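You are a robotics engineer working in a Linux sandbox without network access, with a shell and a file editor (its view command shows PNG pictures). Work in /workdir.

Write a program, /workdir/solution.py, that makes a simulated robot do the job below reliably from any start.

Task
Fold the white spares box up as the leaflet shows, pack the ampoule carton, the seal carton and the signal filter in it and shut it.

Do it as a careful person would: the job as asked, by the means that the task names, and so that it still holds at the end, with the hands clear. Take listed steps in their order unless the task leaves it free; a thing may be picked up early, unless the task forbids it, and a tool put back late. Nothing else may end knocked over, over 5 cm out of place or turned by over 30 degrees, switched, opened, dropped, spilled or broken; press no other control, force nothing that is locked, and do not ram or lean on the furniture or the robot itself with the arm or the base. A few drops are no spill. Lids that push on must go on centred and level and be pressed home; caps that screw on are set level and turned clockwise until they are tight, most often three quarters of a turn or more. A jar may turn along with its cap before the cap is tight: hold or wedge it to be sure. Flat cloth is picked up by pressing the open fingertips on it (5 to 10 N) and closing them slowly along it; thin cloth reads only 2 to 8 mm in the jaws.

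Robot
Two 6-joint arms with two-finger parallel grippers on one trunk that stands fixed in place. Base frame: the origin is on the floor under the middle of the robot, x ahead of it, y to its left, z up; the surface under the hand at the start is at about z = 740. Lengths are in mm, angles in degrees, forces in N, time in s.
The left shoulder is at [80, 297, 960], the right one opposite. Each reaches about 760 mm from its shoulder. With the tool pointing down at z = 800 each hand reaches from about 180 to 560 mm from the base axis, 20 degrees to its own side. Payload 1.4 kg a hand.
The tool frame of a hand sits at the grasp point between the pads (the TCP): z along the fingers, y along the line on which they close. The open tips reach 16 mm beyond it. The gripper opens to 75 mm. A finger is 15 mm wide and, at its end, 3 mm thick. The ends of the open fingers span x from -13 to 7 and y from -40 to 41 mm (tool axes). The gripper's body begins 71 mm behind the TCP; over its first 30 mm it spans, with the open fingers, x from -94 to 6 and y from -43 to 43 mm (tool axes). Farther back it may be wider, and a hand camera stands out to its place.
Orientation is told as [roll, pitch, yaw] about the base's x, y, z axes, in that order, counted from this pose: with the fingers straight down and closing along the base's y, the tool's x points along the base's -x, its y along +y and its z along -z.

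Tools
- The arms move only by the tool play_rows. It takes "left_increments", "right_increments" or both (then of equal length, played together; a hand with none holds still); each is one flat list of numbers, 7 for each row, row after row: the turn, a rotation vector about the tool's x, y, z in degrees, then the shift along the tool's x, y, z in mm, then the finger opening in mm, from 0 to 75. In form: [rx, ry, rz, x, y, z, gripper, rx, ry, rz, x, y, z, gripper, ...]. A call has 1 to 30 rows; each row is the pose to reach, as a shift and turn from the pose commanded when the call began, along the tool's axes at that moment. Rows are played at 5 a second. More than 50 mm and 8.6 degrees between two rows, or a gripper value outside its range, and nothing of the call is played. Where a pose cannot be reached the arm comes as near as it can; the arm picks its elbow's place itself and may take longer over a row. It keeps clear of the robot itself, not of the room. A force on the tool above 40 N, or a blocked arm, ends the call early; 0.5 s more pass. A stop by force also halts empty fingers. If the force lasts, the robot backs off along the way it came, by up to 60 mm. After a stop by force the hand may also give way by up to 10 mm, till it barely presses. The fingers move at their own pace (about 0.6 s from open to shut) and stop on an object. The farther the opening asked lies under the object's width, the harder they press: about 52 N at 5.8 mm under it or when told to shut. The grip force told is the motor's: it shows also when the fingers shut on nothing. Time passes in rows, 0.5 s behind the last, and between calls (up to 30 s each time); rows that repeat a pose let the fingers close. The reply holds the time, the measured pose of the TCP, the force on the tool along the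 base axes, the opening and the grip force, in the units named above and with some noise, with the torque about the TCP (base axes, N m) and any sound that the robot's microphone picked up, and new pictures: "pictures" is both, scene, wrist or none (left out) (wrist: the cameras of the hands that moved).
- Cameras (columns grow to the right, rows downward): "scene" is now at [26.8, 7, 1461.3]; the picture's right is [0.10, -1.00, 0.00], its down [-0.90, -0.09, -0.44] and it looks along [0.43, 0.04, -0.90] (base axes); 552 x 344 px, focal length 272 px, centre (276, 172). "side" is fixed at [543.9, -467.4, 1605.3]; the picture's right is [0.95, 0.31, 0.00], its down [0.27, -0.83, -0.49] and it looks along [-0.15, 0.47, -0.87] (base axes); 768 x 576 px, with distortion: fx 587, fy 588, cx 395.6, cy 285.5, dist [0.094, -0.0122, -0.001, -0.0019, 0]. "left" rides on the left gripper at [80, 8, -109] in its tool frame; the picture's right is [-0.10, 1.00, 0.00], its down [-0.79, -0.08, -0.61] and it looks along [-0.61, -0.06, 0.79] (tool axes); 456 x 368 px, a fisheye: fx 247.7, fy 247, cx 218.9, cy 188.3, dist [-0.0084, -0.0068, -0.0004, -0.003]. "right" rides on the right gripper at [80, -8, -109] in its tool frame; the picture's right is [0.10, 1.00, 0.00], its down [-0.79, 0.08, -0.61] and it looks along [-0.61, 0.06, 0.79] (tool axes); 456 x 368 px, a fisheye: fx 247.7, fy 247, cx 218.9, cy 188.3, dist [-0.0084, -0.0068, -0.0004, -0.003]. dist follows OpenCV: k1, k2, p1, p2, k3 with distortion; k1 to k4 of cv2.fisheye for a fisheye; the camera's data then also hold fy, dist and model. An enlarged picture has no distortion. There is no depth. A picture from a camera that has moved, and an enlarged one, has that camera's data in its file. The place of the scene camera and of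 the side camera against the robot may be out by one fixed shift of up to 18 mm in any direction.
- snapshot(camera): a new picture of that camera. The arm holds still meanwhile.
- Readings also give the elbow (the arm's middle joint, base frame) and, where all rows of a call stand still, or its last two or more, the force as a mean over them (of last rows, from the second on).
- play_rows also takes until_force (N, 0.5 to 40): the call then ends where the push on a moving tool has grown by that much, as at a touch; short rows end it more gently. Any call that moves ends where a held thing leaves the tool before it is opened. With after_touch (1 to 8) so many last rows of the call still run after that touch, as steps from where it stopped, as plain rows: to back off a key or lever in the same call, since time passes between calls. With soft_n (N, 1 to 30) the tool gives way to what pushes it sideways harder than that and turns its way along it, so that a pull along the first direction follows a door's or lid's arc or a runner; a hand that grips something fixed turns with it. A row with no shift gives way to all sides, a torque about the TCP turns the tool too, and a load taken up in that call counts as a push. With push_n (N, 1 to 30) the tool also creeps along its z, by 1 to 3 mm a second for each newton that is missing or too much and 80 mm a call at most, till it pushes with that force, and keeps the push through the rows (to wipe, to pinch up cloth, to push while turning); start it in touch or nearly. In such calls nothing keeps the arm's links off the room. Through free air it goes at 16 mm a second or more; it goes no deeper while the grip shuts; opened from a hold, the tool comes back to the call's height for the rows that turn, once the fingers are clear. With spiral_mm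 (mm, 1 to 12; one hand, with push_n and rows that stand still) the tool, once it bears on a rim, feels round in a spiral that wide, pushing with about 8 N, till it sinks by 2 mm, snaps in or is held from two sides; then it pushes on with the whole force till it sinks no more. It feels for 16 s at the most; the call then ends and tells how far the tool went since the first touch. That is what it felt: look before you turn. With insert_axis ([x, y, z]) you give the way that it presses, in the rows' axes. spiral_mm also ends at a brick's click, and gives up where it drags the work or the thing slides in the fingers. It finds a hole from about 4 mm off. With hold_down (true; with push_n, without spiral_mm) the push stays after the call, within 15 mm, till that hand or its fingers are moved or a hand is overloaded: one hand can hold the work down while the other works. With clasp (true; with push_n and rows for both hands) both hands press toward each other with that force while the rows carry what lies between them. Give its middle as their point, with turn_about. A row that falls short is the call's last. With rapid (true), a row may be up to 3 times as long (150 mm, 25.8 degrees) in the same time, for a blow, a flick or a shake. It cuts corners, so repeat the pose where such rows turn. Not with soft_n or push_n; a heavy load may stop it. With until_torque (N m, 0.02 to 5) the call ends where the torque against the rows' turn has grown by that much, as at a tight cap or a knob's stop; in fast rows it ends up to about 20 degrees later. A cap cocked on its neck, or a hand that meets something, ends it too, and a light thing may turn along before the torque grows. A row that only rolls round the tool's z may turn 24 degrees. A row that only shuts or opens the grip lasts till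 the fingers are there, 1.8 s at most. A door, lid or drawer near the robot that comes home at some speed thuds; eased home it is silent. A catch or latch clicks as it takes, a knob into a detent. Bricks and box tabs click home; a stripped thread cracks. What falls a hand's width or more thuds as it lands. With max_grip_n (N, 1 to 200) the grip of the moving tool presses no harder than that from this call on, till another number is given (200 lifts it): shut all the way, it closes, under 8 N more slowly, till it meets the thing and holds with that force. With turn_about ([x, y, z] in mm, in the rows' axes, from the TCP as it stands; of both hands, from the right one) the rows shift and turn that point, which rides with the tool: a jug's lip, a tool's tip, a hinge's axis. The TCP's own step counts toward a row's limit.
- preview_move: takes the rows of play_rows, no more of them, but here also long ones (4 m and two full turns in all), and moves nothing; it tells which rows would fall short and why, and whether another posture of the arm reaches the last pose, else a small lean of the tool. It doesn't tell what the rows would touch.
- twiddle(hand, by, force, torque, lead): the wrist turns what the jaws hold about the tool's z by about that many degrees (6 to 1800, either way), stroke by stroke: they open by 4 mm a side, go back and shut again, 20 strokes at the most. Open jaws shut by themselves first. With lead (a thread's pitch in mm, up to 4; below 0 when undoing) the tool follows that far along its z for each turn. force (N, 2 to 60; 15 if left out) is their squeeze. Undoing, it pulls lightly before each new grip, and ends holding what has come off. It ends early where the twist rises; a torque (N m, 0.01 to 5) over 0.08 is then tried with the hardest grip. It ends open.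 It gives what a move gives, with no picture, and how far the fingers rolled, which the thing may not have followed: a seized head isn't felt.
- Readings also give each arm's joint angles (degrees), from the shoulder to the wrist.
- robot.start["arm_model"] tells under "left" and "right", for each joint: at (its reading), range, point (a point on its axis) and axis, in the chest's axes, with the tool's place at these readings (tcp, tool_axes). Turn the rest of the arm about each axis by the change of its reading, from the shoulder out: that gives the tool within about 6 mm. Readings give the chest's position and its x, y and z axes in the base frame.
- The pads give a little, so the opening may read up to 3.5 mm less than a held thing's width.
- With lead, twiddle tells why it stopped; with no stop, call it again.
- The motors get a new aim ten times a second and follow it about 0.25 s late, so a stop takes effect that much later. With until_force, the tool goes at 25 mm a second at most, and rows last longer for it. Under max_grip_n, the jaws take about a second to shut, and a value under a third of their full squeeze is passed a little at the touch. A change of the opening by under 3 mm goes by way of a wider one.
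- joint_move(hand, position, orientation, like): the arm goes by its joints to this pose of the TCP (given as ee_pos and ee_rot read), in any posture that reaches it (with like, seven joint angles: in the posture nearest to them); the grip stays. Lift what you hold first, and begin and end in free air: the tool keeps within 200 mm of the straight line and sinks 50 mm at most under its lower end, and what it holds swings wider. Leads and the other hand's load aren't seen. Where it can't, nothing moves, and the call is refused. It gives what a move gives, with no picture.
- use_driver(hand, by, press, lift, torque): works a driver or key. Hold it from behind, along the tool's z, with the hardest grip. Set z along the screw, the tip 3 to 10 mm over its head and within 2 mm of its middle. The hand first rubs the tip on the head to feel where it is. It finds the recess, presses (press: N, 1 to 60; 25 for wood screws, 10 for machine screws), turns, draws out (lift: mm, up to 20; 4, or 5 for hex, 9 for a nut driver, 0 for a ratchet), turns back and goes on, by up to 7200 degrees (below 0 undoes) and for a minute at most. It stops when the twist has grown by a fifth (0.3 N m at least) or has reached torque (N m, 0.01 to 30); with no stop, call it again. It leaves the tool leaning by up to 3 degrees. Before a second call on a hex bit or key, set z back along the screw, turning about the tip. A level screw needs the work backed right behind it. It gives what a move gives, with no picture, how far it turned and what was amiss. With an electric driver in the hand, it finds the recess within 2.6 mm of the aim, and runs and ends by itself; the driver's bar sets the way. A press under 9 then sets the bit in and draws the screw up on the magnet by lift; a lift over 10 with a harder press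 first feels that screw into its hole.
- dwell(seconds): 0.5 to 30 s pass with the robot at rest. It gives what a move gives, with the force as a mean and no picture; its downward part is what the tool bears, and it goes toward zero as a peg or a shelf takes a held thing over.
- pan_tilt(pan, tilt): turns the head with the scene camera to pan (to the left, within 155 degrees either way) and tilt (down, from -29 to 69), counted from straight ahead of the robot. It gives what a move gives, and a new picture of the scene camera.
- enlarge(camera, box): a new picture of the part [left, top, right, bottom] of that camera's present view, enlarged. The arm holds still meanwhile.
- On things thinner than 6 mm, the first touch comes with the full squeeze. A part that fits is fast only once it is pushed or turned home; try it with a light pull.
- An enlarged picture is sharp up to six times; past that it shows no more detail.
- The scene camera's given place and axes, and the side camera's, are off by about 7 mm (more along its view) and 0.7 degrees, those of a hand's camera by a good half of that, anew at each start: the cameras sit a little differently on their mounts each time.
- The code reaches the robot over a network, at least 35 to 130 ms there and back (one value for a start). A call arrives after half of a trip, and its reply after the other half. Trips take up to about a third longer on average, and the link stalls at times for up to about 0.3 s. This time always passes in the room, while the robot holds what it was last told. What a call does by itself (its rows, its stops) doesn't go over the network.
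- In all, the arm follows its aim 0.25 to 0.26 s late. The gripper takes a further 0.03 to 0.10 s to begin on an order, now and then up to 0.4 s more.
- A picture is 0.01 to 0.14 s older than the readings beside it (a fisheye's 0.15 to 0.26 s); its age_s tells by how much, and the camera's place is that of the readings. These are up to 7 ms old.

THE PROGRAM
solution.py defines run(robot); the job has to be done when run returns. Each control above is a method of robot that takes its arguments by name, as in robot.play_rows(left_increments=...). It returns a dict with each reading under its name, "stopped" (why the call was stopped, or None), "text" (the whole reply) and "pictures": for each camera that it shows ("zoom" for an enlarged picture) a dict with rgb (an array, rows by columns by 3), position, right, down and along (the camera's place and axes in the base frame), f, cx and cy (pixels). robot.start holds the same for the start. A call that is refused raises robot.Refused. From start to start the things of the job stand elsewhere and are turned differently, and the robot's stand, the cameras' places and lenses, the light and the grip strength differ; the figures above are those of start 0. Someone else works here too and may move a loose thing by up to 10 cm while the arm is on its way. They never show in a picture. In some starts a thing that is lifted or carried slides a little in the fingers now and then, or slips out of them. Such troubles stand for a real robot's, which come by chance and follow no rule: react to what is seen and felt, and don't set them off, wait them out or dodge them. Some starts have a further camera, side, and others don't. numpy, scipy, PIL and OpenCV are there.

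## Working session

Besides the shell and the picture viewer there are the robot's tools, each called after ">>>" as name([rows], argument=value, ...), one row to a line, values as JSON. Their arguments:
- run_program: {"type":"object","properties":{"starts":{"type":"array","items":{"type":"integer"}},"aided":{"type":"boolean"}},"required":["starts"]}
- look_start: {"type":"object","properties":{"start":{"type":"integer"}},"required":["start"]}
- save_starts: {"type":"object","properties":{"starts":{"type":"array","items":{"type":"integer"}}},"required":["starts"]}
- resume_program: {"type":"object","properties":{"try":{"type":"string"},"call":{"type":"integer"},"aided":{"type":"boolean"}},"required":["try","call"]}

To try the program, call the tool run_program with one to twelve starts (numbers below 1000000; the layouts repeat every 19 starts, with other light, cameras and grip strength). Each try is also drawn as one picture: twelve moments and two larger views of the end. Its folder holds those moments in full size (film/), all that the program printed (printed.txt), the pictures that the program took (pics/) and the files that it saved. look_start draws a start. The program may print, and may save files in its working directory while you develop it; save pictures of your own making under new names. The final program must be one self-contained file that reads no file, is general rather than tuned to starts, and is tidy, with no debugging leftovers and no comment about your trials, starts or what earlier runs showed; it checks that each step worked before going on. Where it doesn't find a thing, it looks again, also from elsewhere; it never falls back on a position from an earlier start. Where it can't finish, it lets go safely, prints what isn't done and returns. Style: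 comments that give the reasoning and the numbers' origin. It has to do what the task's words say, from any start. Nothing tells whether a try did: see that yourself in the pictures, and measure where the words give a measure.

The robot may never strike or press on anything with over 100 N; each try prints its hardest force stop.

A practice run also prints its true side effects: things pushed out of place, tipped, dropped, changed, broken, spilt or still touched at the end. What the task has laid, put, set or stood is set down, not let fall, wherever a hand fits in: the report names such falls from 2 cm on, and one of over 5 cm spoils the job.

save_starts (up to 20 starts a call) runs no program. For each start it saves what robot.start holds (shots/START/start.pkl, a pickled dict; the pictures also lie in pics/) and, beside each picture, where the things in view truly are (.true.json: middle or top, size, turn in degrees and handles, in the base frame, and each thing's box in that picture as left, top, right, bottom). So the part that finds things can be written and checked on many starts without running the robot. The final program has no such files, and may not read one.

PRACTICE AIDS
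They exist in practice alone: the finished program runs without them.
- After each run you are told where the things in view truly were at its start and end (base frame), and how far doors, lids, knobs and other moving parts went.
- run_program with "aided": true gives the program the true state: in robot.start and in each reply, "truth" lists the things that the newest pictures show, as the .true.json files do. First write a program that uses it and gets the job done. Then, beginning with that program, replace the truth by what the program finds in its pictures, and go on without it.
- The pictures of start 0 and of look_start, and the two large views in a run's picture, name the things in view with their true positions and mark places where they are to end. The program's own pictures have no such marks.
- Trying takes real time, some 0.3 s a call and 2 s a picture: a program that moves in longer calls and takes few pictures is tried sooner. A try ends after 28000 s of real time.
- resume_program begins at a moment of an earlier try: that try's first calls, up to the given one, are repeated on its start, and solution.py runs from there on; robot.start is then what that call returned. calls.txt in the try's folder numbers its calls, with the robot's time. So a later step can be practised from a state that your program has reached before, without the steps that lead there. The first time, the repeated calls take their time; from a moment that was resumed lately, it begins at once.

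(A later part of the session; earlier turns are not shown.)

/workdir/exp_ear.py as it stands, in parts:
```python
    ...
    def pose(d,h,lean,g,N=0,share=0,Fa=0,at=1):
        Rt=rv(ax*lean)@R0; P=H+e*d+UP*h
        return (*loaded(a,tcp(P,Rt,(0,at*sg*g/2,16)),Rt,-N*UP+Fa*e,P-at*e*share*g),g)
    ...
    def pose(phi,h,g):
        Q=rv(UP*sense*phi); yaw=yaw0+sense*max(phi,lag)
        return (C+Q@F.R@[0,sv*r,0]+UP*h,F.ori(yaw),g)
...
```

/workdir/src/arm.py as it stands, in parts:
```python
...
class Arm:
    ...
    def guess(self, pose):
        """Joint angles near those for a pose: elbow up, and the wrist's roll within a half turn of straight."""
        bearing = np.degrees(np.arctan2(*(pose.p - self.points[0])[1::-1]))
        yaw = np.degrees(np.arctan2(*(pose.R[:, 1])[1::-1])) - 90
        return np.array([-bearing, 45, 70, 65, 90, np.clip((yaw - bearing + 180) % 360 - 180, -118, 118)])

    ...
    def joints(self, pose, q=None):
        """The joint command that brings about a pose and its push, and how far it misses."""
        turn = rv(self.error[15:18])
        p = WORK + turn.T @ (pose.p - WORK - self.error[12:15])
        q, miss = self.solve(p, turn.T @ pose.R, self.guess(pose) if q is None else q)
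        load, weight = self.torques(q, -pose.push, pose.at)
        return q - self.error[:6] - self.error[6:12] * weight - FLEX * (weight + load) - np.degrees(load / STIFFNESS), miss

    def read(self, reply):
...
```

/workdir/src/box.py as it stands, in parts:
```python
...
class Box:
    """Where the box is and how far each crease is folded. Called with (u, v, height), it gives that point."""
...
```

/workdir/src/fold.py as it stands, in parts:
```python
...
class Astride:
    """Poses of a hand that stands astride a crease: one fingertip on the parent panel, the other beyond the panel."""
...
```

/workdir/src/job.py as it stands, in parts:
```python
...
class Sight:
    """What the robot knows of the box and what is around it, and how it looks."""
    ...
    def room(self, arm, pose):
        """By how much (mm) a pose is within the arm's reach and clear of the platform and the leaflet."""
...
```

```bash
cd /workdir; cat src/fold.py src/dev.py exp.py; cat lib.py lg lg2 mont.py
```

```text
# ---------------------------------------------------------------- folding a panel that lies on the table
def panel_length(name):
    _, at, way, outline = PANELS[name]
    return max(np.dot(np.subtract(corner, at), way) for corner in outline)


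class Astride:
    """Poses of a hand that stands astride a crease: one fingertip on the parent panel, the other beyond the panel."""

    def __init__(self, box, name, along, turned):
        _, at, way, _ = PANELS[name]
        self.inward = -box.R @ [*way, 0]
        self.normal = box.R[:, 2]
        self.axis = np.cross(self.normal, self.inward)
        self.crease = box(*at, 0) + along * self.axis
        self.upright = tool_axes(-self.normal, turned * self.axis)
        self.inner = np.sign(self.upright[:, 1] @ self.inward)

    def pose(self, place, height, lean, gap, press=0, shove=0, share=0, outer=False):
        """The inner fingertip's back (or the outer one's pad) at this distance inside the crease and this height.

        The hand leans inward, presses down and shoves inward; `share` of that goes through the outer fingertip.
        """
        at = [0, self.inner * (-gap / 2 if outer else gap / 2 + 3), 16]
        pose = touching(self.crease + place * self.inward + height * self.normal, rv(lean * self.axis) @ self.upright, gap, at,
                        shove * self.inward - press * UP)
        return pose.but(at=np.array([0, self.inner * (gap / 2 + 1.5) * (1 - 2 * share), 16]))

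    def measured(self, arm, outer=False):
        d = arm.point([0, self.inner * (-arm.gap / 2 if outer else arm.gap / 2 + 3), 16]) - self.crease
        return d @ self.inward, d @ self.normal, np.degrees(np.arcsin(-arm.R[:, 2] @ self.inward))


def squeeze_gap(place, lean, angle):
    """The gap at which the outer fingertip holds a panel at this angle, the inner one standing at `place`."""
    return ((place - 3 * cos(lean)) * sin(angle) + 3 * sin(lean) * cos(angle) + 1.5 * cos(angle) + 1.5) / sin(angle - lean)


class Folder(Sight):
    def start_fold(self, arm, name, along, turned):
        """Lift a flat panel's edge by pinching it against the parent panel and leaning over."""
        rig, length = self.rig, panel_length(name)
        gap = length + 13
        astride = Astride(self.box, name, along, turned)
        rig.travel(arm, astride.pose(-length - 6, 50, -6, gap, outer=True))
        self.look(arm)
        astride = Astride(self.box, name, along, turned)
        rig.must(arm, astride.pose(-length - 6, 8, -6, gap, outer=True), speed=80)
        rig.settle(arm)
        rig.must(arm, astride.pose(-length - 6, 0, -6, gap, outer=True), astride.pose(-length - 6, 0, -6, gap, 4, 0, 1, True),
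                 astride.pose(-length + 1, 0, -6, gap, 3, 2, 1, True), speed=30)
        arm.trim = np.zeros(3)
        edge = astride.measured(arm, outer=True)[0]
        state(self, 'edge %.1f' % edge, arm, astride, name)  # DEV
        level = -np.degrees(CARD / gap)
        rig.must(arm, astride.pose(edge, 0, level, gap, 26, 2, 0.45, True))
        state(self, 'down', arm, astride, name)  # DEV
        place, gap = astride.measured(arm)[0] - 1.6, gap - 3.2
        rig.must(arm, astride.pose(place, CARD, level, gap, 26, 4, 0.4))
        place = astride.measured(arm)[0]
        rig.must(arm, astride.pose(place, CARD, level + 1, gap, 26, 5, 0.1))
        state(self, 'tip', arm, astride, name)  # DEV
        for lean in (5, 11, 17, 25, 33):
            place += 0.3 * (astride.measured(arm)[0] - place)
            going = rig.go(arm, astride.pose(place, CARD, lean, arm.gap, 26, 7).but(gap=0), spin=5, max_grip_n=14)
            state(self, ' roll', arm, astride, name)  # DEV
            if arm.gap < length - 12 or not going:
                break
        self.let_go(arm, astride)

    def let_go(self, arm, astride):
        """Open by steps with the inner fingertip still down, so that the spring of the card cannot throw the blank."""
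        place, _, lean = astride.measured(arm)
        self.rig.play({arm: [astride.pose(place, CARD, lean, min(75, arm.gap + more), press)
                             for more, press in ((8, 16), (20, 14), (35, 12), (75, 8))]
                       + self.rig.line(astride.pose(place, CARD, lean, 75, 8), astride.pose(place, CARD, 8, 75, 8),
                                       astride.pose(place, 12, 4, 75))}, max_grip_n=200)

    def fold_on(self, arm, name, along, turned, angle):
        """Fold a panel that is already raised farther, to this angle if it goes."""
        rig, length, now = self.rig, panel_length(name), self.box.angle[name]
        astride = Astride(self.box, name, along, turned)
        place = min(length + 5, 75 - length * cos(now) - 1.5 * sin(now))      # leaves the outer pad 3 mm from the edge
        rig.must(arm, astride.pose(place, 12, 2, 75), astride.pose(place, 7, 2, 75), speed=60)
        rig.settle(arm)
        rig.must(arm, astride.pose(place, CARD, 2, 75), astride.pose(place, CARD, 2, 75, 24), speed=40)
        arm.trim = np.zeros(3)
        place = astride.measured(arm)[0]
        state(self, 'again %.1f' % now, arm, astride, name)  # DEV
        if now < 48:
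            end = squeeze_gap(place, 35, 120)
            for lean in (3, 11, 19, 27, 35):
                place += 0.3 * (astride.measured(arm)[0] - place)
                going = rig.go(arm, astride.pose(place, CARD, lean, arm.gap, 25, 5).but(gap=end + 10), spin=8, max_grip_n=G2)
                state(self, ' roll', arm, astride, name)  # DEV
                if not going:
                    break
        else:
            rows = []
            for fold in np.r_[np.arange(now + 12, angle - 4, 10), angle]:
                lean = np.clip((fold - 55) * 0.6, 2, 36)
                gap = squeeze_gap(place, lean, fold) if fold > 90 + lean else length * cos(fold - lean) + (place - 3) * cos(lean) + 1.5
                if gap < (rows[-1].gap if rows else 75) - 3:
                    rows.append(astride.pose(place, CARD, lean, gap, 26, 7 * min(1, (fold - now) / 50), 0.3 * max(0, fold - 90) / 70))
            rig.play({arm: rows + rows[-1:] * 5}, max_grip_n=35)
            state(self, ' fold %.0f gap %.1f' % (angle, rows[-1].gap), arm, astride, name)  # DEV
        self.let_go(arm, astride)

    def crease(self, arm, name, along, turned, rest):
        """Fold a flat panel over so far that it springs back to rest at this angle."""
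        over = 13 + rest / 0.6
        for _ in range(9):
            now = self.box.angle[name]
            if now > rest - 3:
                break
            if now < 9:
                self.start_fold(arm, name, along, turned)
            else:
                self.fold_on(arm, name, along, turned, over)
            self.look(arm, [(name, now - 2, 110)])
            if now >= 48:
                over = min(175, over + (rest - self.box.angle[name]) / 0.6)
        self.rig.go(arm, arm.goal.raised(70))
G2 = 8


# ---------------------------------------------------------------- DEV
import pickle, base64
np.set_printoptions(precision=1, suppress=True, linewidth=220)
def log(*a):
    with open('log.txt', 'a') as f: print(*a, file=f)
LONG = {'side-':'left side','side+':'right side','front ear-':'left front ear','front ear+':'right front ear','back ear-':'left back ear','back ear+':'right back ear','front':'front wall','top':'wall top','inner':'inner wall','back':'back wall','lid':'lid','wing-':'left lid wing','wing+':'right lid wing','flap':'lid flap'}
SHORT = {k: k.replace('front ear','fe').replace('back ear','be').replace('side','s').replace('wing','w').replace('front','fw').replace('inner','iw').replace('back','bw').replace('flap','fl') for k in LONG}
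class Count:
    last = {}; clock = 0; truth = {}; pics = 0
    def __init__(s, robot, n=0): s._r = robot; s.n = n
    def __getattr__(s, k):
        f = getattr(s._r, k)
        if k in ('start', 'Refused'): return f
        def call(**kw):
            s.n += 1; r = f(**kw); Count.clock = r.get('clock', Count.clock)
            Count.truth = {t['name'].replace('white spares box ', ''): t for t in r.get('truth') or []} or Count.truth
            for l in r['text'].split('\n'):
                if l and not l.startswith(('clock', 'left_', 'right_', 'chest', 'head', 'stops so far', 'left joints', 'right joints', 'taken', 'waited')) and 'of its own' not in l: log('    >', k, l[:200])
            return r
        return call
def T(names=None):
    t = Count.truth; b = t.get('white spares box')
    return ' '.join('%s=%.0f' % (SHORT[k], t[v]['now']) for k, v in LONG.items() if v in t and (k in names if names else abs(t[v]['now']) >= 1)) + (' | %d %d %d y%d t%d' % (*b['centre'], b['yaw'], b['tilt']) if b else '')
def state(job, tag, arm, astride, name):
    log(name, tag, 't%.0f' % Count.clock, np.array(astride.measured(arm)), 'N %.0f Fe %.0f' % (arm.force[2], arm.force @ astride.inward), 'g', arm.gap, arm.grip, T([name]))
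def hand(job, tag, arm, at=TIP):
    log(tag, arm.name[0], 't%.0f' % Count.clock, job.box.local(arm.point(at)), 'F', arm.force @ job.box.R, 'g', arm.gap, arm.grip, T())
def draw(view, box, S=2):
    im = view.rgb[..., ::-1].copy(); im[view.hidden > 0] = im[view.hidden > 0] // 2 + np.uint8([40, 0, 0])
    im = cv2.resize(im, None, fx=S, fy=S, interpolation=cv2.INTER_CUBIC)
    _, _, px, n, _ = visible_edges(view, box)
    if len(px):
        ok = steps(view, px, n, 1)[1].max(1) > STEP
        for p, o in zip(px, ok): cv2.circle(im, tuple(np.round(((p + .5) * S - .5) * 16).astype(int).tolist()), 16, (0, 200, 0) if o else (0, 0, 255), -1, cv2.LINE_AA, 4)
    return im
def seen(job, view, error):
    b = job.box; Count.pics += 1
    cv2.imwrite('fit%03d.jpg' % Count.pics, draw(view, b))
    with open('views.pkl', 'ab') as f: pickle.dump((Count.pics, {k: v for k, v in view.__dict__.items() if k != 'level'}, b.__dict__, Count.truth), f)
    log('  look%d' % Count.pics, '%d/%d' % support(view, b, reach=1), b.o - [0, 0, TABLE], 'y%.1f' % b.yaw, ' '.join('%s=%.1f' % (SHORT[k], a) + ('?' if error[k] > 1.5 else '') for k, a in b.angle.items() if abs(a) >= 1), '  TRUE', T())
def zoom(job, P, w=110, cam='scene'):
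    c = job.rig.robot.snapshot(camera=cam)['pictures'][cam]; v = View(c); (u, r), w = v.project(np.array(P, float)), 2 * w * c['f'] / np.linalg.norm(P - v.p)
    job.rig.robot.enlarge(camera=cam, box=[int(u - w), int(r - w * .62), int(u + w), int(r + w * .62)]); job.rig.call('dwell', seconds=.5)
def plain(o):
    if isinstance(o, (list, tuple)): return type(o)(plain(x) for x in o)
    if isinstance(o, dict): return {k: plain(x) for k, x in o.items()}
    if type(o).__name__ in globals() and isinstance(globals()[type(o).__name__], type) and hasattr(o, '__dict__'):
        return {'__c': type(o).__name__, **{k: plain(x) for k, x in o.__dict__.items() if k != 'robot' and not isinstance(x, Count)}}
    return o
def unplain(o):
    if isinstance(o, (list, tuple)): return type(o)(unplain(x) for x in o)
    if isinstance(o, dict):
        d = {k: unplain(x) for k, x in o.items() if k != '__c'}
        if '__c' not in o: return d
        x = object.__new__(globals()[o['__c']]); x.__dict__.update(d); return x
    return o
def mark(job, name):
    with open('mark_%s.pkl' % name, 'wb') as f: pickle.dump(dict(n=job.rig.robot.n, job=plain(job)), f)
    log('MARK', name, job.rig.robot.n, Count.clock)
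def staged(robot, cls, stages):
    robot = Count(robot); skip = None
    if RESUME:
        skip, d = RESUME[0], pickle.loads(base64.b64decode(RESUME[1]))
        robot.n = d['n']; job = unplain(d['job']); job.__class__ = cls; job.rig.robot = robot
    else: job = cls(robot)
    for f in stages:
        if skip and f.__name__ != skip: continue
        if not skip: mark(job, f.__name__)
        skip = None
        f(job)
    mark(job, 'end')
def carry(J,a,u,v,yaw0,x,y,yaw):
    F=J.box; G=Box(x,y,yaw,F.angle); R=rv([0,0,yaw0])@DOWN; rig=J.rig
    rig.travel(a,Pose(F(u,v,85),F.R@R,45)); rig.go(a,Pose(F(u,v,38),F.R@R,45),Pose(F(u,v,38),F.R@R,0))
    rig.go(a,Pose(G(u,v,40),G.R@R,0),Pose(G(u,v,38),G.R@R,0),speed=80); rig.go(a,a.goal.but(gap=45)); rig.go(a,a.goal.raised(70)); J.box=G; J.look(a,place=(8,4))
def s_cal(J):
    J.survey(); log(J.box.o,J.box.yaw,T())
    for a in J.rig.arms: J.calibrate(a)
def s_near(J): J.crease(J.rig.arms[1],'side-',0,-1,86)
def s_far(J):
    R=J.rig.arms[1]
    carry(J,R,-101.5,0,90,345,-70,0)
    J.crease(R,'side+',50,1,86)
def run(robot): staged(robot,Folder,[s_cal,s_near,s_far])
import cv2,pickle,sys,glob,time
import os; os.chdir('/workdir')
for f in ['kin','box','see','arm','find']+os.environ.get('SRC','').split(): exec(compile(open(f'src/{f}.py').read(),f,'exec'))
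np.set_printoptions(precision=2,suppress=True,linewidth=200)
def draw(view,box,S=2):
    im=view.rgb[...,::-1].copy(); im[view.hidden>0]=im[view.hidden>0]//2+np.uint8([40,0,0])
    im=cv2.resize(im,None,fx=S,fy=S,interpolation=cv2.INTER_CUBIC)
    _,_,px,n,_=visible_edges(view,box)
    if len(px):
        ok=steps(view,px,n,1)[1].max(1)>STEP
        for p,o in zip(px,ok): cv2.circle(im,tuple(np.round(((p+.5)*S-.5)*16).astype(int).tolist()),16,(0,200,0) if o else (0,0,255),-1,cv2.LINE_AA,4)
    return im
def sheet(ims,cols,name='pics/a.png'):
    h=max(i.shape[0] for i in ims); w=max(i.shape[1] for i in ims)
    ims=[np.pad(i,((0,h-i.shape[0]),(0,w-i.shape[1]),(0,0))) for i in ims]
    while len(ims)%cols: ims.append(ims[0]*0)
    cv2.imwrite(name,np.vstack([np.hstack(ims[i:i+cols]) for i in range(0,len(ims),cols)]))
#!/bin/bash
cd /workdir; d=$(ls -d runs/* | sort -t/ -k2 -n | tail -1); cat $(find $d -name log.txt)
#!/bin/bash
/workdir/lg | sed -E 's/ lag \[[^]]*\]//; s/ rot \[[^]]*\]//; s/ +/ /g' | cut -c1-200
import sys,glob,cv2,numpy as np
# usage: mont.py pattern cols [scale] [from] [to]  (of the newest run)
d=sorted(glob.glob('runs/*'),key=lambda s:(int(s.split('/')[1].split('_')[0]),s))[-1]
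pat=sys.argv[1]
fs=sorted(glob.glob(pat if pat.startswith('runs') else d+'/'+pat)); cols=int(sys.argv[2]); sc=float(sys.argv[3]) if len(sys.argv)>3 else 1
if len(sys.argv)>4: fs=eval('fs['+sys.argv[4]+']') if ':' in sys.argv[4] else [fs[int(i)] for i in sys.argv[4].split(',')]
ims=[]
for f in fs:
    im=cv2.imread(f); h=int(344*sc); im=cv2.resize(im,(int(im.shape[1]*h/im.shape[0]),h),interpolation=cv2.INTER_AREA if sc<1 else cv2.INTER_CUBIC)
    cv2.putText(im,f.split('/')[-1][:-4],(3,14),0,0.5,(0,0,255),1); ims.append(im)
w=max(i.shape[1] for i in ims); ims=[np.pad(i,((0,0),(0,w-i.shape[1]),(0,0))) for i in ims]
while len(ims)%cols: ims.append(ims[0]*0)
cv2.imwrite('pics/a.png',np.vstack([np.hstack(ims[i:i+cols]) for i in range(0,len(ims),cols)]))
```

View /workdir/start0/pics/000_side.png

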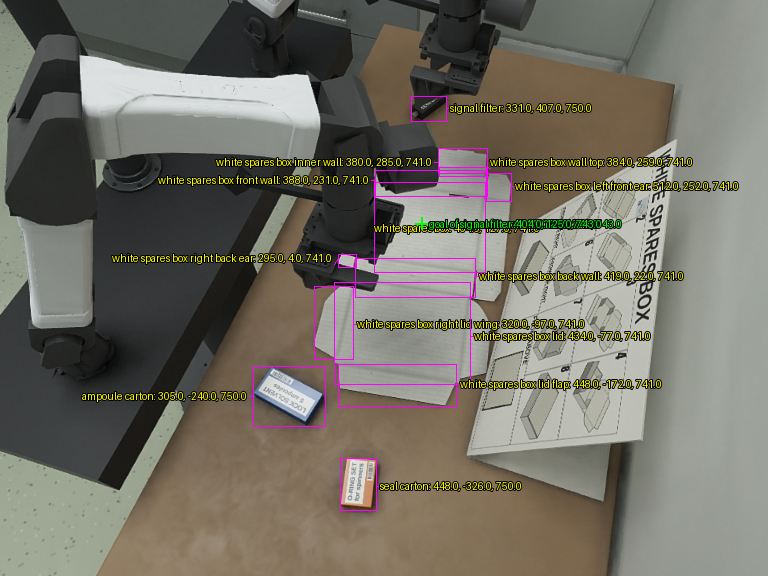

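```bash
cd /workdir; cat > t.py <<'E'
import os; os.environ['SRC']='job fold'
from lib import *
st=pickle.load(open('shots/16/start.pkl','rb'))
class R_: start=st
J=Sight(R_)
L,R=J.rig.arms
print(R.limits.T, R.q0, R.points, R.axes)
for x0 in (300,320,345):
  B=Box(x0,-70,0)
  for along,turned in ((50,1),(50,-1),(0,1),(0,-1),(-50,1),(-50,-1)):
    A=Astride(B,'side+',along,turned)
    out=[]
    for P in (A.pose(-54,50,-6,61,outer=True),A.pose(-54,0,-6,61,outer=True),A.pose(10,3,0,58,26,5),A.pose(50,3,36,20,26,5)):
        q,m=R.joints(P); out.append(round(J.room(R,P)))
    print(x0,along,turned,A.crease,A.upright[:,0],out,q)
E
python3 t.py; cat exp_ear.py | head -80
```

```text
[[-148.  -88.    2.  -88.    2. -118.]
 [ 173.  118.  175.   88.  178.  118.]] [11.27  7.52 86.8  86.81 89.82 11.32] [[  60.  -299.9  919.2]
 [  79.6 -296.   960.1]
 [ 113.5 -289.2 1221.8]
 [ 357.5 -240.6 1263.2]
 [ 394.8 -233.2 1188.4]
 [ 355.4 -240.9 1153.9]] [[ 0.    0.    1.  ]
 [-0.2   0.98  0.  ]
 [-0.2   0.98  0.  ]
 [-0.2   0.98  0.  ]
 [-0.98 -0.2   0.02]
 [-0.02 -0.   -1.  ]]
300 50 1 [ 401.5 -120.   740. ] [ 0. -1.  0.] [-566, -566, 138, -287] [-130.82  115.25  168.15 -102.18   87.55  109.02]
300 50 -1 [ 401.5 -120.   740. ] [0. 1. 0.] [26, 26, 27, -36] [ 35.56  30.11 158.99  -3.7  103.9  112.81]
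300 0 1 [401.5 -70.  740. ] [ 0. -1.  0.] [66, 90, 124, -3] [ 55.46  41.27 130.78   6.28 100.   -36.1 ]
300 0 -1 [401.5 -70.  740. ] [0. 1. 0.] [7, 7, 7, -34] [ 44.4   33.53 150.59   2.48 105.56 113.08]
300 -50 1 [401.5 -20.  740. ] [ 0. -1.  0.] [40, 65, 104, -1] [ 60.04  47.62 118.44  13.4  100.89 -31.41]
300 -50 -1 [401.5 -20.  740. ] [0. 1. 0.] [-12, -12, -18, -58] [ 51.23  38.04 140.83   8.96 106.62 113.37]
320 50 1 [ 421.5 -120.   740. ] [ 0. -1.  0.] [-642, -642, -197, -306] [-133.59  115.1   168.01 -103.1    88.39  101.17]
320 50 -1 [ 421.5 -120.   740. ] [0. 1. 0.] [29, 29, 30, -21] [ 32.99  32.22 155.47  -1.99 103.36 111.87]
320 0 1 [421.5 -70.  740. ] [ 0. -1.  0.] [53, 76, 113, -343] [-128.57  115.11  167.98 -103.2    87.39   91.16]
320 0 -1 [421.5 -70.  740. ] [0. 1. 0.] [10, 10, 11, -25] [ 41.67  35.6  147.46   3.86 105.07 112.98]
320 -50 1 [421.5 -20.  740. ] [ 0. -1.  0.] [15, 44, 90, 16] [ 57.52  49.34 116.06  14.36 100.38 -34.13]
320 -50 -1 [421.5 -20.  740. ] [0. 1. 0.] [-8, -8, -13, -48] [ 48.54  40.02 137.99  10.1  106.22 113.24]
345 50 1 [ 446.5 -120.   740. ] [ 0. -1.  0.] [-638, -638, -639, -279] [-124.98  114.96  167.8  -102.33   88.05   87.19]
345 50 -1 [ 446.5 -120.   740. ] [0. 1. 0.] [32, 32, 33, -4] [ 30.21  34.96 150.73   0.28 102.78 109.39]
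345 0 1 [446.5 -70.  740. ] [ 0. -1.  0.] [-195, -195, 97, -408] [-94.21  90.82 157.26 -34.9   72.59  69.04]
345 0 -1 [446.5 -70.  740. ] [0. 1. 0.] [14, 14, 15, -15] [ 38.63  38.31 143.2    5.87 104.48 112.89]
345 -50 1 [446.5 -20.  740. ] [ 0. -1.  0.] [-12, -13, 67, 36] [ 54.55  51.7  112.61  15.88  99.77 -37.25]
345 -50 -1 [446.5 -20.  740. ] [0. 1. 0.] [-2, -2, -7, -37] [ 45.47  42.63 134.06  11.81 105.72 113.11]
UP=np.array([0,0,1.])
def ang(B,k): return truth(B.r)[{v:k for k,v in SHORT.items()}[k]]['now']
def crease(B,a,name,hu,hv,e0,length,xs,goal,N=26,Fa=7,G=14,d1=10):
    F=boxfr(B.r); H=F(hu,hv,0); e=F.R@np.array([*e0,0.]); ax=np.cross(UP,e); x=ax*np.sign(ax@F.R@np.array([*xs,0.]))
    R0=tool(-UP,x); sg=np.sign(R0[:,1]@e)
    def pose(d,h,lean,g,N=0,share=0,Fa=0,at=1):
        Rt=rv(ax*lean)@R0; P=H+e*d+UP*h
        return (*loaded(a,tcp(P,Rt,(0,at*sg*g/2,16)),Rt,-N*UP+Fa*e,P-at*e*share*g),g)
    def tip(at=1): t=a.mp+a.mR@[0,at*sg*a.gap/2,16]-H; return np.array([t@e,t[2]])
    def leans(): return np.degrees(np.arcsin(-a.mR[:,2]@e))
    def s(tag): log(name,tag,B.r['clock'],'lean %.1f'%leans(),tip(),'N %.0f Fe %.0f'%(a.F[2],a.F@e),'g',a.gap,a.grip,name,ang(B,name),angles(B.r).split('|')[1])
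    g=length+d1+3; o=-length-12
    B.go(a,(a.p+UP*(850-a.p[2]),None,g),(pose(o,90,-9,g,at=-1)),v=200,w=42,max_grip_n=200)
    B.go(a,pose(o,12,-9,g,at=-1),pose(o,0,-9,g,at=-1),pose(o,0,-9,g,N=5,at=-1),v=80)
    h0=tip(-1)[1]
    B.go(a,pose(-length+2,h0,-9,g,N=3,Fa=2,at=-1),v=40)
    o=tip(-1)[0]; lean=-2.5
    for i in range(6):
        B.go(a,pose(o,h0-1,lean,g,N=N,share=.6,Fa=2,at=-1),v=60)
        sh=(a.T@ax/(a.F[2]*g/2000)+1)/2
        if .22<sh<.6: break
        lean+=(sh-.4)*4
    s('down%d'%i)
    d,h=tip(); g-=3.2; d-=1.6
    B.go(a,pose(d,h,lean,g,N=N,share=.4,Fa=4))
    d,h=tip()
    B.go(a,pose(d,h,lean+1,g,N=N,Fa=Fa-2,share=.1))
    for l in (8,14,20,28,36):
        d,h=tip()[0]*.3+d*.7,tip()[1]
        B.go(a,(*pose(d,h,lean+l,a.gap,N=N,Fa=Fa)[:2],0),w=5,max_grip_n=G)
        if a.gap<length-12 or B.r['stopped']: break
    s('roll')
    want=goal/.58+13
    for stage in range(9):
        d,h=tip(); l=leans(); g=a.gap; done=g<length-15
        B.play({a:[pose(d,h,l,gg,N=n) for gg,n in ((min(75,g+8),16),(min(75,g+20),14),(min(75,g+35),12),(75,8))]})
        B.go(a,pose(d,h,lean+8,75,N=8),pose(d,h+8,lean+5,75)); s('open')
        th=ang(B,name)
        if th>goal-2.5: break
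        if done and th>goal-12: want+=(goal-th)/.58
        F=boxfr(B.r); H=F(hu,hv,0)
        d=min(length+2,75-length*np.cos(np.radians(th))-6); g=75
        B.go(a,pose(d,10,lean+3,g),pose(d,0,lean+3,g),pose(d,0,lean+3,g,N=20),v=60)
        d,h=tip(); lam=np.radians(30)
        def theta(g):
            x,y=d-g*np.cos(lam),g*np.sin(lam)+3
            return 180-np.degrees(np.arctan2(y,x)-1.5/np.hypot(x,y))
        sp=np.arange(0,60.); top=180-np.degrees(np.arctan2(sp*np.cos(lam),d+sp*np.sin(lam)))[np.argmax(np.hypot(sp*np.cos(lam),d+sp*np.sin(lam))>length)]
        gs=np.arange(0,75.); gt=float(gs[np.argmin(abs(theta(gs)-min(want,top-8 if d<length-4 else 180)))])
        log('  d %.0f top %.0f want %.0f gt %.0f'%(d,top,want,gt))
        for l in (4,12,20,26,32):
            if l>26 and a.gap>gt+15: break
            d,h=tip()[0]*.3+d*.7,tip()[1]
            B.go(a,(*pose(d,h,lean+l,a.gap,N=24,Fa=4 if a.gap>gt+8 else 0)[:2],gt if l>12 else max(gt,35)),w=8 if a.gap>gt+8 else 20,max_grip_n=13)
            s('  roll')
            if B.r['stopped']: break
    B.go(a,pose(d,70,lean+5,75),max_grip_n=200); s('away')
def carry(B,a,u,v,xs,x,y,yaw):
    F=boxfr(B.r); G=Fr(x,y,yaw); T=tool(-UP,[*xs,0])
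    B.go(a,(F(u,v,90),F.R@T,45),(F(u,v,38),None,45),(None,None,0),(None,None,0),v=150,max_grip_n=200)
    B.go(a,(G(u,v,40),G.R@T,0),(G(u,v,38),None,0),v=80)
    B.go(a,(None,None,45),(None,None,45),(G(u,v,100),None,45)); log('carried',angles(B.r))
def press(B,a,P,R,g,N=20):
    B.go(a,(a.p+UP*max(0,850-a.p[2]),None,g),(tcp(P+UP*90,R),R,g),(tcp(P+UP*15,R),R,g),v=200,w=42,max_grip_n=200)
    B.go(a,(tcp(P,R),R,g),(*loaded(a,tcp(P,R),R,-UP*N,P),g),v=60); log('press',a.F)
def release(B,a,P=None):
    B.go(a,(a.mp+UP*5,a.mR,None),(a.mp+UP*100,None,None),*([(P,DOWN,None)] if P is not None else []),v=150)
def ear(B,a,name,su,sv,yaw0,lag,top=150,r=33):
    F=boxfr(B.r); C=F(su*101.5,sv*78,0); sense=su*sv
    def pose(phi,h,g):
        Q=rv(UP*sense*phi); yaw=yaw0+sense*max(phi,lag)
        return (C+Q@F.R@[0,sv*r,0]+UP*h,F.ori(yaw),g)
    B.go(a,(a.p+UP*max(0,850-a.p[2]),None,36),pose(0,100,36),pose(0,44,36),v=150,w=42,max_grip_n=200)
    hpic(B,a,(0,0,16),60)
    B.play({a:[pose(p,44,36 if p<lag else 0) for p in np.arange(0,top+1,7.5)]+[pose(top,44,0)]*5}); log(name,B.r['clock'],a.F,a.T*10,angles(B.r))
    hpic(B,a,(0,0,16),60)
    B.play({a:[pose(p,44,0) for p in np.arange(top,79,-7.5)]+[pose(82,44,30)]*2+[pose(82,70,30),pose(82,100,30)]}); log(name,'free',angles(B.r))
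def s_near(B):
    L,R=B.L,B.R
    B.jump(L,[330,400,900],DOWN); B.jump(R,[330,-300,900],DOWN)
```

```bash
cd /workdir; python3 - <<'E'
s=open('src/arm.py').read()
s=s.replace("return np.array([-bearing, 45, 70, 65, 90, np.clip((yaw - bearing + 180) % 360 - 180, -118, 118)])","return np.array([bearing, 45, 110, 25, 90, np.clip((bearing - yaw + 180) % 360 - 180, -118, 118)])")
open('src/arm.py','w').write(s)
E
python3 t.py | tail -18; ./mk
```

```text
300 50 1 [ 401.5 -120.   740. ] [ 0. -1.  0.] [82, 106, 138, -1] [ 49.66  35.88 141.81  -0.29  98.79 -41.87]
300 50 -1 [ 401.5 -120.   740. ] [0. 1. 0.] [26, 26, 27, -36] [ 35.56  30.11 158.99  -3.7  103.9  112.81]
300 0 1 [401.5 -70.  740. ] [ 0. -1.  0.] [66, 90, 124, -3] [ 55.45  41.27 130.79   6.28 100.   -36.11]
300 0 -1 [401.5 -70.  740. ] [0. 1. 0.] [7, 7, 7, -34] [ 44.4   33.53 150.59   2.48 105.56 113.08]
300 -50 1 [401.5 -20.  740. ] [ 0. -1.  0.] [40, 65, 104, -1] [ 60.04  47.62 118.45  13.4  100.88 -31.41]
300 -50 -1 [401.5 -20.  740. ] [0. 1. 0.] [-12, -12, -18, -58] [ 51.23  38.04 140.83   8.96 106.62 113.37]
320 50 1 [ 421.5 -120.   740. ] [ 0. -1.  0.] [71, 95, 128, 9] [ 46.87  37.86 139.03   1.03  98.15 -44.65]
320 50 -1 [ 421.5 -120.   740. ] [0. 1. 0.] [29, 29, 30, -21] [ 32.99  32.22 155.46  -1.98 103.36 111.87]
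320 0 1 [421.5 -70.  740. ] [ 0. -1.  0.] [53, 76, 113, 13] [ 52.77  43.1  128.26   7.36  99.43 -38.89]
320 0 -1 [421.5 -70.  740. ] [0. 1. 0.] [10, 10, 11, -25] [ 41.67  35.6  147.46   3.86 105.07 112.98]
320 -50 1 [421.5 -20.  740. ] [ 0. -1.  0.] [15, 44, 90, 16] [ 57.52  49.34 116.06  14.36 100.38 -34.13]
320 -50 -1 [421.5 -20.  740. ] [0. 1. 0.] [-8, -8, -13, -48] [ 48.54  40.02 137.99  10.1  106.22 113.24]
345 50 1 [ 446.5 -120.   740. ] [ 0. -1.  0.] [55, 78, 114, 29] [ 43.72  40.48 135.15   2.98  97.39 -47.72]
345 50 -1 [ 446.5 -120.   740. ] [0. 1. 0.] [32, 32, 33, -4] [ 30.21  34.96 150.73   0.28 102.78 109.39]
345 0 1 [446.5 -70.  740. ] [ 0. -1.  0.] [29, 55, 97, 33] [ 49.67  45.57 124.67   9.04  98.75 -42.05]
345 0 -1 [446.5 -70.  740. ] [0. 1. 0.] [14, 14, 15, -15] [ 38.63  38.31 143.2    5.87 104.48 112.89]
345 -50 1 [446.5 -20.  740. ] [ 0. -1.  0.] [-16, -12, 67, 36] [ 54.55  51.7  112.61  15.88  99.77 -37.24]
345 -50 -1 [446.5 -20.  740. ] [0. 1. 0.] [-2, -2, -7, -37] [ 45.47  42.63 134.06  11.81 105.72 113.11]
```

>>> run_program(starts=[16], aided=true)

```text
start 16: the program crashed; ended at 226 s after 156 calls; force stops 3, the hardest at 40 N; side effects: kit is still touched; picture: runs/031_start16/film.png
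truly, at the start (base frame, mm): white spares box middle [379.0, -60.0, 741.0], turned -2.0 degrees; ampoule carton middle [331.0, -437.0, 750.0], turned -107.0 degrees; white spares box inside top [379.0, -58.0, 743.0], turned -2.0 degrees; seal carton middle [614.0, -366.0, 750.0], turned -179.0 degrees; signal filter middle [469.0, 313.0, 750.0], turned 12.0 degrees; white spares box inner wall middle [374.0, -219.0, 741.0], turned to -0.0 degrees (shut 90.0, open 0.0); white spares box wall top middle [374.0, -193.0, 741.0], turned to -0.0 degrees (shut 90.0, open 0.0); white spares box lid flap middle [389.0, 243.0, 741.0], turned to 0.0 degrees (shut 90.0, open 0.0); white spares box left front ear middle [250.0, -163.0, 741.0], turned to -0.0 degrees (shut 90.0, open 0.0); white spares box front wall middle [375.0, -165.0, 741.0], turned to -0.0 degrees (shut 90.0, open 0.0); white spares box left side middle [253.0, -55.0, 741.0], turned to 0.0 degrees (shut 90.0, open 0.0); white spares box right front ear middle [501.0, -171.0, 741.0], turned to -0.0 degrees (shut 90.0, open 0.0); white spares box lid middle [386.0, 147.0, 741.0], turned to 0.0 degrees (shut 90.0, open 0.0); white spares box left lid wing middle [271.0, 154.0, 741.0], turned to 0.0 degrees (shut 90.0, open 0.0); white spares box right side middle [505.0, -64.0, 741.0], turned to 0.0 degrees (shut 90.0, open 0.0); white spares box right lid wing middle [502.0, 146.0, 741.0], turned to 0.0 degrees (shut 90.0, open 0.0)
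truly, at the end (base frame, mm): white spares box middle [390.0, -88.0, 741.0], turned -7.0 degrees; ampoule carton middle [331.0, -437.0, 750.0], turned -107.0 degrees; white spares box inside top [390.0, -86.0, 743.0], turned -7.0 degrees; seal carton middle [614.0, -366.0, 750.0], turned -179.0 degrees; signal filter middle [469.0, 313.0, 750.0], turned 12.0 degrees; white spares box left side middle [269.0, -73.0, 754.0], turned to 30.3 degrees (shut 90.0, open 0.0); white spares box left back ear middle [282.0, 32.0, 754.0], turned to 0.0 degrees (shut 90.0, open 0.0); white spares box back wall middle [403.0, 17.0, 742.0], turned to 0.1 degrees (shut 90.0, open 0.0); white spares box left front ear middle [255.0, -179.0, 754.0], turned to -0.0 degrees (shut 90.0, open 0.0); white spares box front wall middle [377.0, -193.0, 742.0], turned to 0.3 degrees (shut 90.0, open 0.0); white spares box wall top middle [373.0, -220.0, 742.0], turned to -0.2 degrees (shut 90.0, open 0.0); white spares box left lid wing middle [302.0, 134.0, 742.0], turned to 0.1 degrees (shut 90.0, open 0.0); white spares box inner wall middle [370.0, -247.0, 742.0], turned to -0.1 degrees (shut 90.0, open 0.0); white spares box lid middle [416.0, 116.0, 742.0], turned to -0.1 degrees (shut 90.0, open 0.0); white spares box right side middle [515.0, -104.0, 742.0], turned to 0.6 degrees (shut 90.0, open 0.0); white spares box right back ear middle [528.0, 1.0, 742.0], turned to 0.7 degrees (shut 90.0, open 0.0)
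truly, parts that move: white spares box inner wall turns from 90 (shut) to 0 (open) degrees: -0 at the start, -0.1 to -0 on the way, -0.1 at the end; white spares box wall top turns from 90 (shut) to 0 (open) degrees: -0 at the start, -0.2 to -0 on the way, -0.2 at the end; white spares box lid flap turns from 90 (shut) to 0 (open) degrees: 0 at the start, 0 to 0 on the way, 0 at the end; white spares box left front ear turns from 90 (shut) to 0 (open) degrees: -0 at the start, -0 to -0 on the way, -0 at the end; white spares box front wall turns from 90 (shut) to 0 (open) degrees: -0 at the start, -0 to 0.4 on the way, 0.3 at the end; white spares box left side turns from 90 (shut) to 0 (open) degrees: 0 at the start, 0 to 54.2 on the way, 30.3 at the end; white spares box right front ear turns from 90 (shut) to 0 (open) degrees: -0 at the start, -0 to -0 on the way, -0 at the end; white spares box lid turns from 90 (shut) to 0 (open) degrees: 0 at the start, -0.2 to 0 on the way, -0.1 at the end
Traceback (most recent call last):
  File "solution.py", line 969, in run
    def run(robot): staged(robot,Folder,[s_cal,s_near,s_far])
                    ~~~~~~^^^^^^^^^^^^^^^^^^^^^^^^^^^^^^^^^^^
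  File "solution.py", line 955, in staged
    f(job)
    ~^^^^^
  File "solution.py", line 967, in s_far
    carry(J,R,-101.5,0,90,345,-70,0)
    ~~~~~^^^^^^^^^^^^^^^^^^^^^^^^^^^
  File "solution.py", line 959, in carry
    rig.travel(a,Pose(F(u,v,85),F.R@R,45)); rig.go(a,Pose(F(u,v,38),F.R@R,45),Pose(F(u,v,38),F.R@R,0))
    ~~~~~~~~~~^^^^^^^^^^^^^^^^^^^^^^^^^^^^
  File "solution.py", line 599, in travel
    self.call('joint_move', hand=arm.name, position=arm.told[0].tolist(), like=np.insert(arm.q, 2, 0).tolist(),
    ~~~~~~~~~^^^^^^^^^^^^^^^^^^^^^^^^^^^^^^^^^^^^^^^^^^^^^^^^^^^^^^^^^^^^^^^^^^^^^^^^^^^^^^^^^^^^^^^^^^^^^^^^^^
  File "solution.py", line 532, in call
    reply = getattr(self.robot, control)(**arguments)
  File "solution.py", line 900, in call
    s.n += 1; r = f(**kw); Count.clock = r.get('clock', Count.clock)
                  ~^^^^^^
Refused: it found no way there; nothing moved
```

```bash
cd /workdir; ./lg | cut -c1-220
```

```text
MARK s_cal 0 0
[386.2 -65.1 740. ] -2.0466521658120387  | 379 -60 741 y-2 t0
cal left [270.   0. 910.] 412 415 [9.3 6.7 7.4] [-0.4  1.3 -3.7]
cal left [270. 240. 850.] 284 288 [ 1.7  1.5 -0.3] [-1.3  0.1  0.3]
cal left [270. -60. 830.] 251 252 [7.5 0.6 2.3] [0.2 0.1 0.1]
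cal left [310.  60. 870.] 258 259 [-1.1  0.4  1.1] [ 0.3 -0.1 -0.1]
cal left [390. 180. 800.] 187 190 [-0.4  0.4  0.4] [-0.9 -0.2 -0. ]
cal left [310. 240. 800.] 330 348 [-1.2  0.6 -0.7] [ 0.1  0.3 -0.1]
cal left [270.   0. 850.] 337 340 [ 0.8 -1.7  0.2] [-0.1  0.3  0.2]
cal left [270.  60. 810.] 302 310 [-2.4 -0.7 -0.2] [-0.1 -0.  -0.2]
cal left [310.   0. 830.] 213 214 [ 2.1 -0.3  1.5] [-0.4 -0.1  0.2]
cal left [310.  60. 860.] 280 282 [-1.9 -0.2 -0.5] [-0.1 -0.1 -0.2]
cal left [310. -60. 790.] 324 325 [ 2.6  0.5 -0. ] [-0.3  0.   0.2]
misses [0.8 0.9 0.8 0.5 1.2 0.7 0.5 1.2 0.6 1.  1.2] 
 [-0.3  0.9 -0.   1.4 -2.1 -4.3 -0.  -0.  -0.   0.1  0.3  0.  20.5 -4.5  6.3  0.1 -1.2  0.2  4.6  1.9 -2.6  0.4 -0.   0. ]
cal right [270.   0. 910.] 396 404 [-6.3  5.1 -5. ] [ 4.9 -5.2  2. ]
cal right [ 270. -240.  850.] 264 270 [-1.5  3.1  2.3] [-0.3 -0.3  0.3]
cal right [ 270. -120.  830.] 275 282 [-0.5  1.2  0. ] [ 0.2 -0.  -0. ]
cal right [ 350. -300.  870.] 256 267 [ 1.9 -2.   1.5] [-0.2  0.1 -0.2]
cal right [ 350. -120.  820.] 133 134 [ 3.2 -0.5 -2.4] [ 0.7  0.4 -0.2]
cal right [ 390. -240.  800.] 159 159 [2.1 3.4 1.4] [-0.2  0.5  0.2]
cal right [ 270. -240.  800.] 286 311 [-1.5  1.6  0.8] [-0.1  0.8 -0. ]
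cal right [270. -60. 850.] 337 348 [ 0.1  0.4 -1.1] [ 0.1  0.  -0.2]
cal right [ 270. -180.  810.] 338 347 [-1.8  0.6  0.4] [ 0.1  0.3 -0. ]
cal right [270. -60. 830.] 156 158 [ 1.2 -3.2  1.8] [0.9 0.1 0.1]
cal right [270. -60. 860.] 273 283 [-1.2  0.2 -1.4] [-0.2 -0.3  0.1]
cal right [310. -60. 790.] 262 264 [-0.3 -2.4  0.2] [0.3 0.1 0.2]
misses [1.2 0.6 0.6 1.2 1.4 1.7 0.9 0.8 0.8 1.3 0.7 1.2] 
 [  0.1  -1.2   0.5  -6.    0.3  -1.8  -0.    0.   -0.    0.1   0.2   0.  -12.8  -1.8   3.5  -0.2  -0.5   0.1  -1.6   1.7   1.4  -0.2   0.4  -0.1]
MARK s_near 79 119.2
  look1 221/225 [386.  -63.   -0.2] y-2.0    TRUE  | 379 -60 741 y-2 t0
side- edge -52.4 t127 [11.4  7.4 -5.5] N 4 Fe -5 g 61.1 1.5 s-=0 | 379 -60 741 y-2 t0
side- down t128 [12.4  6.7 -2.5] N 28 Fe -3 g 60.5 0.1 s-=0 | 379 -60 741 y-2 t0
side- tip t129 [11.2  6.1 -2.1] N 27 Fe -7 g 57.1 0.0 s-=0 | 379 -60 741 y-2 t0
side-  roll t131 [10.4  5.8  4.4] N 26 Fe -8 g 55.9 11.2 s-=8 | 379 -60 741 y-2 t0
side-  roll t133 [10.8  6.1 10.5] N 28 Fe -8 g 55.5 8.3 s-=15 | 379 -60 741 y-2 t0
side-  roll t135 [ 9.1  6.1 15.4] N 25 Fe -7 g 31.0 0.1 s-=1 | 379 -60 741 y-2 t0
  look2 156/164 [384.9 -62.1   0.2] y-1.9 s-=-1.3?   TRUE s-=1 | 379 -60 741 y-2 t0
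  look3 223/225 [386.2 -62.7   0.3] y-2.0 s-=-1.3   TRUE s-=1 | 379 -60 741 y-2 t0
side- edge -50.0 t145 [14.1  7.9 -5.8] N 5 Fe -4 g 61.4 1.2 s-=1 | 379 -60 741 y-2 t0
side- down t146 [15.4  6.8 -2.7] N 27 Fe -1 g 60.8 0.1 s-=1 | 379 -60 741 y-2 t0
side- tip t148 [13.5  5.9 -2.1] N 28 Fe -6 g 58.7 4.7 s-=2 | 378 -60 741 y-2 t0
side-  roll t150 [12.1  5.4  5.1] N 27 Fe -9 g 58.2 14.8 s-=10 | 378 -60 741 y-2 t0
side-  roll t152 [11.5  5.2 10.6] N 25 Fe -9 g 57.6 11.8 s-=17 | 378 -60 741 y-2 t0
side-  roll t154 [11.9  5.3 16.7] N 24 Fe -8 g 57.1 8.7 s-=25 | 379 -60 741 y-2 t0
side-  roll t156 [ 9.9  6.1 25.1] N 26 Fe -10 g 55.7 10.1 s-=35 | 379 -60 741 y-2 t0
side-  roll t159 [ 8.4  6.6 33.4] N 25 Fe -7 g 52.1 8.6 s-=43 | 379 -60 741 y-2 t0
  look4 151/160 [385.1 -62.3   0.2] y-1.8 s-=7.3?   TRUE s-=17 | 379 -60 741 y-2 t0
  look5 210/224 [386.5 -62.3  -0.2] y-1.6 s-=7.4?   TRUE s-=17 | 379 -60 741 y-2 t0
side- edge -55.9 t170 [ 7.6  6.8 -4.9] N 5 Fe -6 g 60.8 1.5 s-=17 | 379 -60 741 y-2 t0
side- down t171 [ 8.8  6.  -2.5] N 28 Fe -2 g 59.9 0.0 s-=17 | 379 -60 741 y-2 t0
side- tip t173 [10.4  6.5 -2.2] N 27 Fe -7 g 58.1 0.0 s-=17 | 379 -60 741 y-2 t0
side-  roll t175 [8.4 5.7 4.3] N 25 Fe -8 g 51.7 13.1 s-=25 | 379 -60 741 y-2 t0
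side-  roll t177 [ 8.4  5.8 10.9] N 27 Fe -8 g 51.2 9.2 s-=33 | 379 -60 741 y-2 t0
side-  roll t178 [ 6.5  6.  17.2] N 26 Fe -10 g 50.1 12.1 s-=40 | 379 -60 741 y-2 t0
side-  roll t180 [ 6.1  6.5 24.5] N 27 Fe -8 g 48.1 9.8 s-=49 | 379 -60 741 y-2 t0
side-  roll t183 [ 2.2  7.3 33.4] N 26 Fe -9 g 42.5 15.5 s-=54 | 383 -59 741 y-2 t0
  look6 128/135 [387.6 -61.9   0.2] y-1.6 s-=27.0?   TRUE s-=25 be+=1 | 382 -59 741 y-2 t0
side- again 27.0 t190 [32.   6.5  2.1] N 26 Fe 0 g 74.6 0.2 s-=25 | 382 -59 741 y-2 t0
side-  roll t190 [30.3  5.8  2.3] N 25 Fe -6 g 70.0 7.8 s-=25 | 382 -59 741 y-2 t0
side-  roll t192 [28.1  5.9 10.9] N 26 Fe -4 g 65.4 8.6 s-=38 | 383 -59 741 y-2 t0
side-  roll t195 [21.5  6.2 19.9] N 25 Fe -6 g 56.5 7.7 s-=46 | 386 -59 741 y-1 t0
side-  roll t196 [16.4  6.2 28.7] N 25 Fe -8 g 49.9 7.6 s-=53 | 388 -58 741 y-1 t0
side-  roll t198 [14.4  6.1 36.3] N 23 Fe -3 g 42.8 4.9 s-=54 | 393 -58 741 y-1 t0
  look7 93/107 [390.5 -62.3   1. ] y-2.3 s-=50.3?   TRUE s-=26 be+=1 | 393 -58 741 y-1 t0
side- again 50.3 t205 [44.1  5.9  2.5] N 26 Fe 1 g 74.7 0.0 s-=26 | 393 -58 741 y-1 t0
    > play_rows stopped in row 4 (right hand): the force on the tool passed its limit at 40 N (the readings are from after the stop); the commanded pose is now the measured one
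side-  fold 156 gap 20.1 t207 [31.9  6.5 12.4] N -0 Fe 0 g 60.7 0.2 s-=28 | 396 -58 741 y-1 t0
  look8 69/117 [393.2 -61.8   0.8] y-3.1 s-=62.6?   TRUE s-=26 | 399 -58 741 y-1 t0
side- again 62.6 t212 [50.7  6.6  2.6] N 28 Fe -3 g 74.9 0.0 s-=24 | 404 -58 741 y0 t0
    > play_rows stopped in row 4 (right hand): the force on the tool passed its limit at 40 N (the readings are from after the stop); the commanded pose is now the measured one
side-  fold 175 gap 3.7 t214 [38.6  7.5 18. ] N 1 Fe 1 g 61.1 0.2 s-=28 | 406 -57 741 y0 t0
  look9 52/121 [395.3 -62.9   0.2] y-4.0 s-=72.3?   TRUE s-=25 | 405 -58 741 y-1 t0
side- again 72.3 t219 [53.1  6.5  2. ] N 28 Fe -4 g 74.5 0.0 s-=24 | 409 -58 741 y0 t0
    > play_rows stopped in row 8 (right hand): the force on the tool passed its limit at 40 N (the readings are from after the stop); the commanded pose is now the measured one
side-  fold 175 gap 4.1 t221 [35.3  5.5 34.9] N 2 Fe -3 g 31.3 0.1 s-=30 | 390 -88 741 y-7 t0
    > play_rows right hand out of reach, approached as far as the arm can: row 1 (row 1: joint 4 at its end (1 is at the shoulder); short by 38.0 mm and 5.0 degrees)
  look10 18/42 [396.3 -63.   -0.1] y-5.0 s-=95.0?   TRUE s-=30 | 390 -88 741 y-7 t0
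    > play_rows right hand out of reach, approached as far as the arm can: row 1 (row 1: joint 4 at its end (1 is at the shoulder); short by 19.0 mm and 1.0 degrees)
MARK s_far 154 225.0
    > play_rows right hand out of reach, approached as far as the arm can: row 1 (row 1: joint 4 at its end (1 is at the shoulder); short by 26.0 mm and 4.0 degrees)
```

```bash
cd /workdir; python3 mont.py 'fit*.jpg' 2 1.7 3,4,5,6
```

```text
(no output)
```

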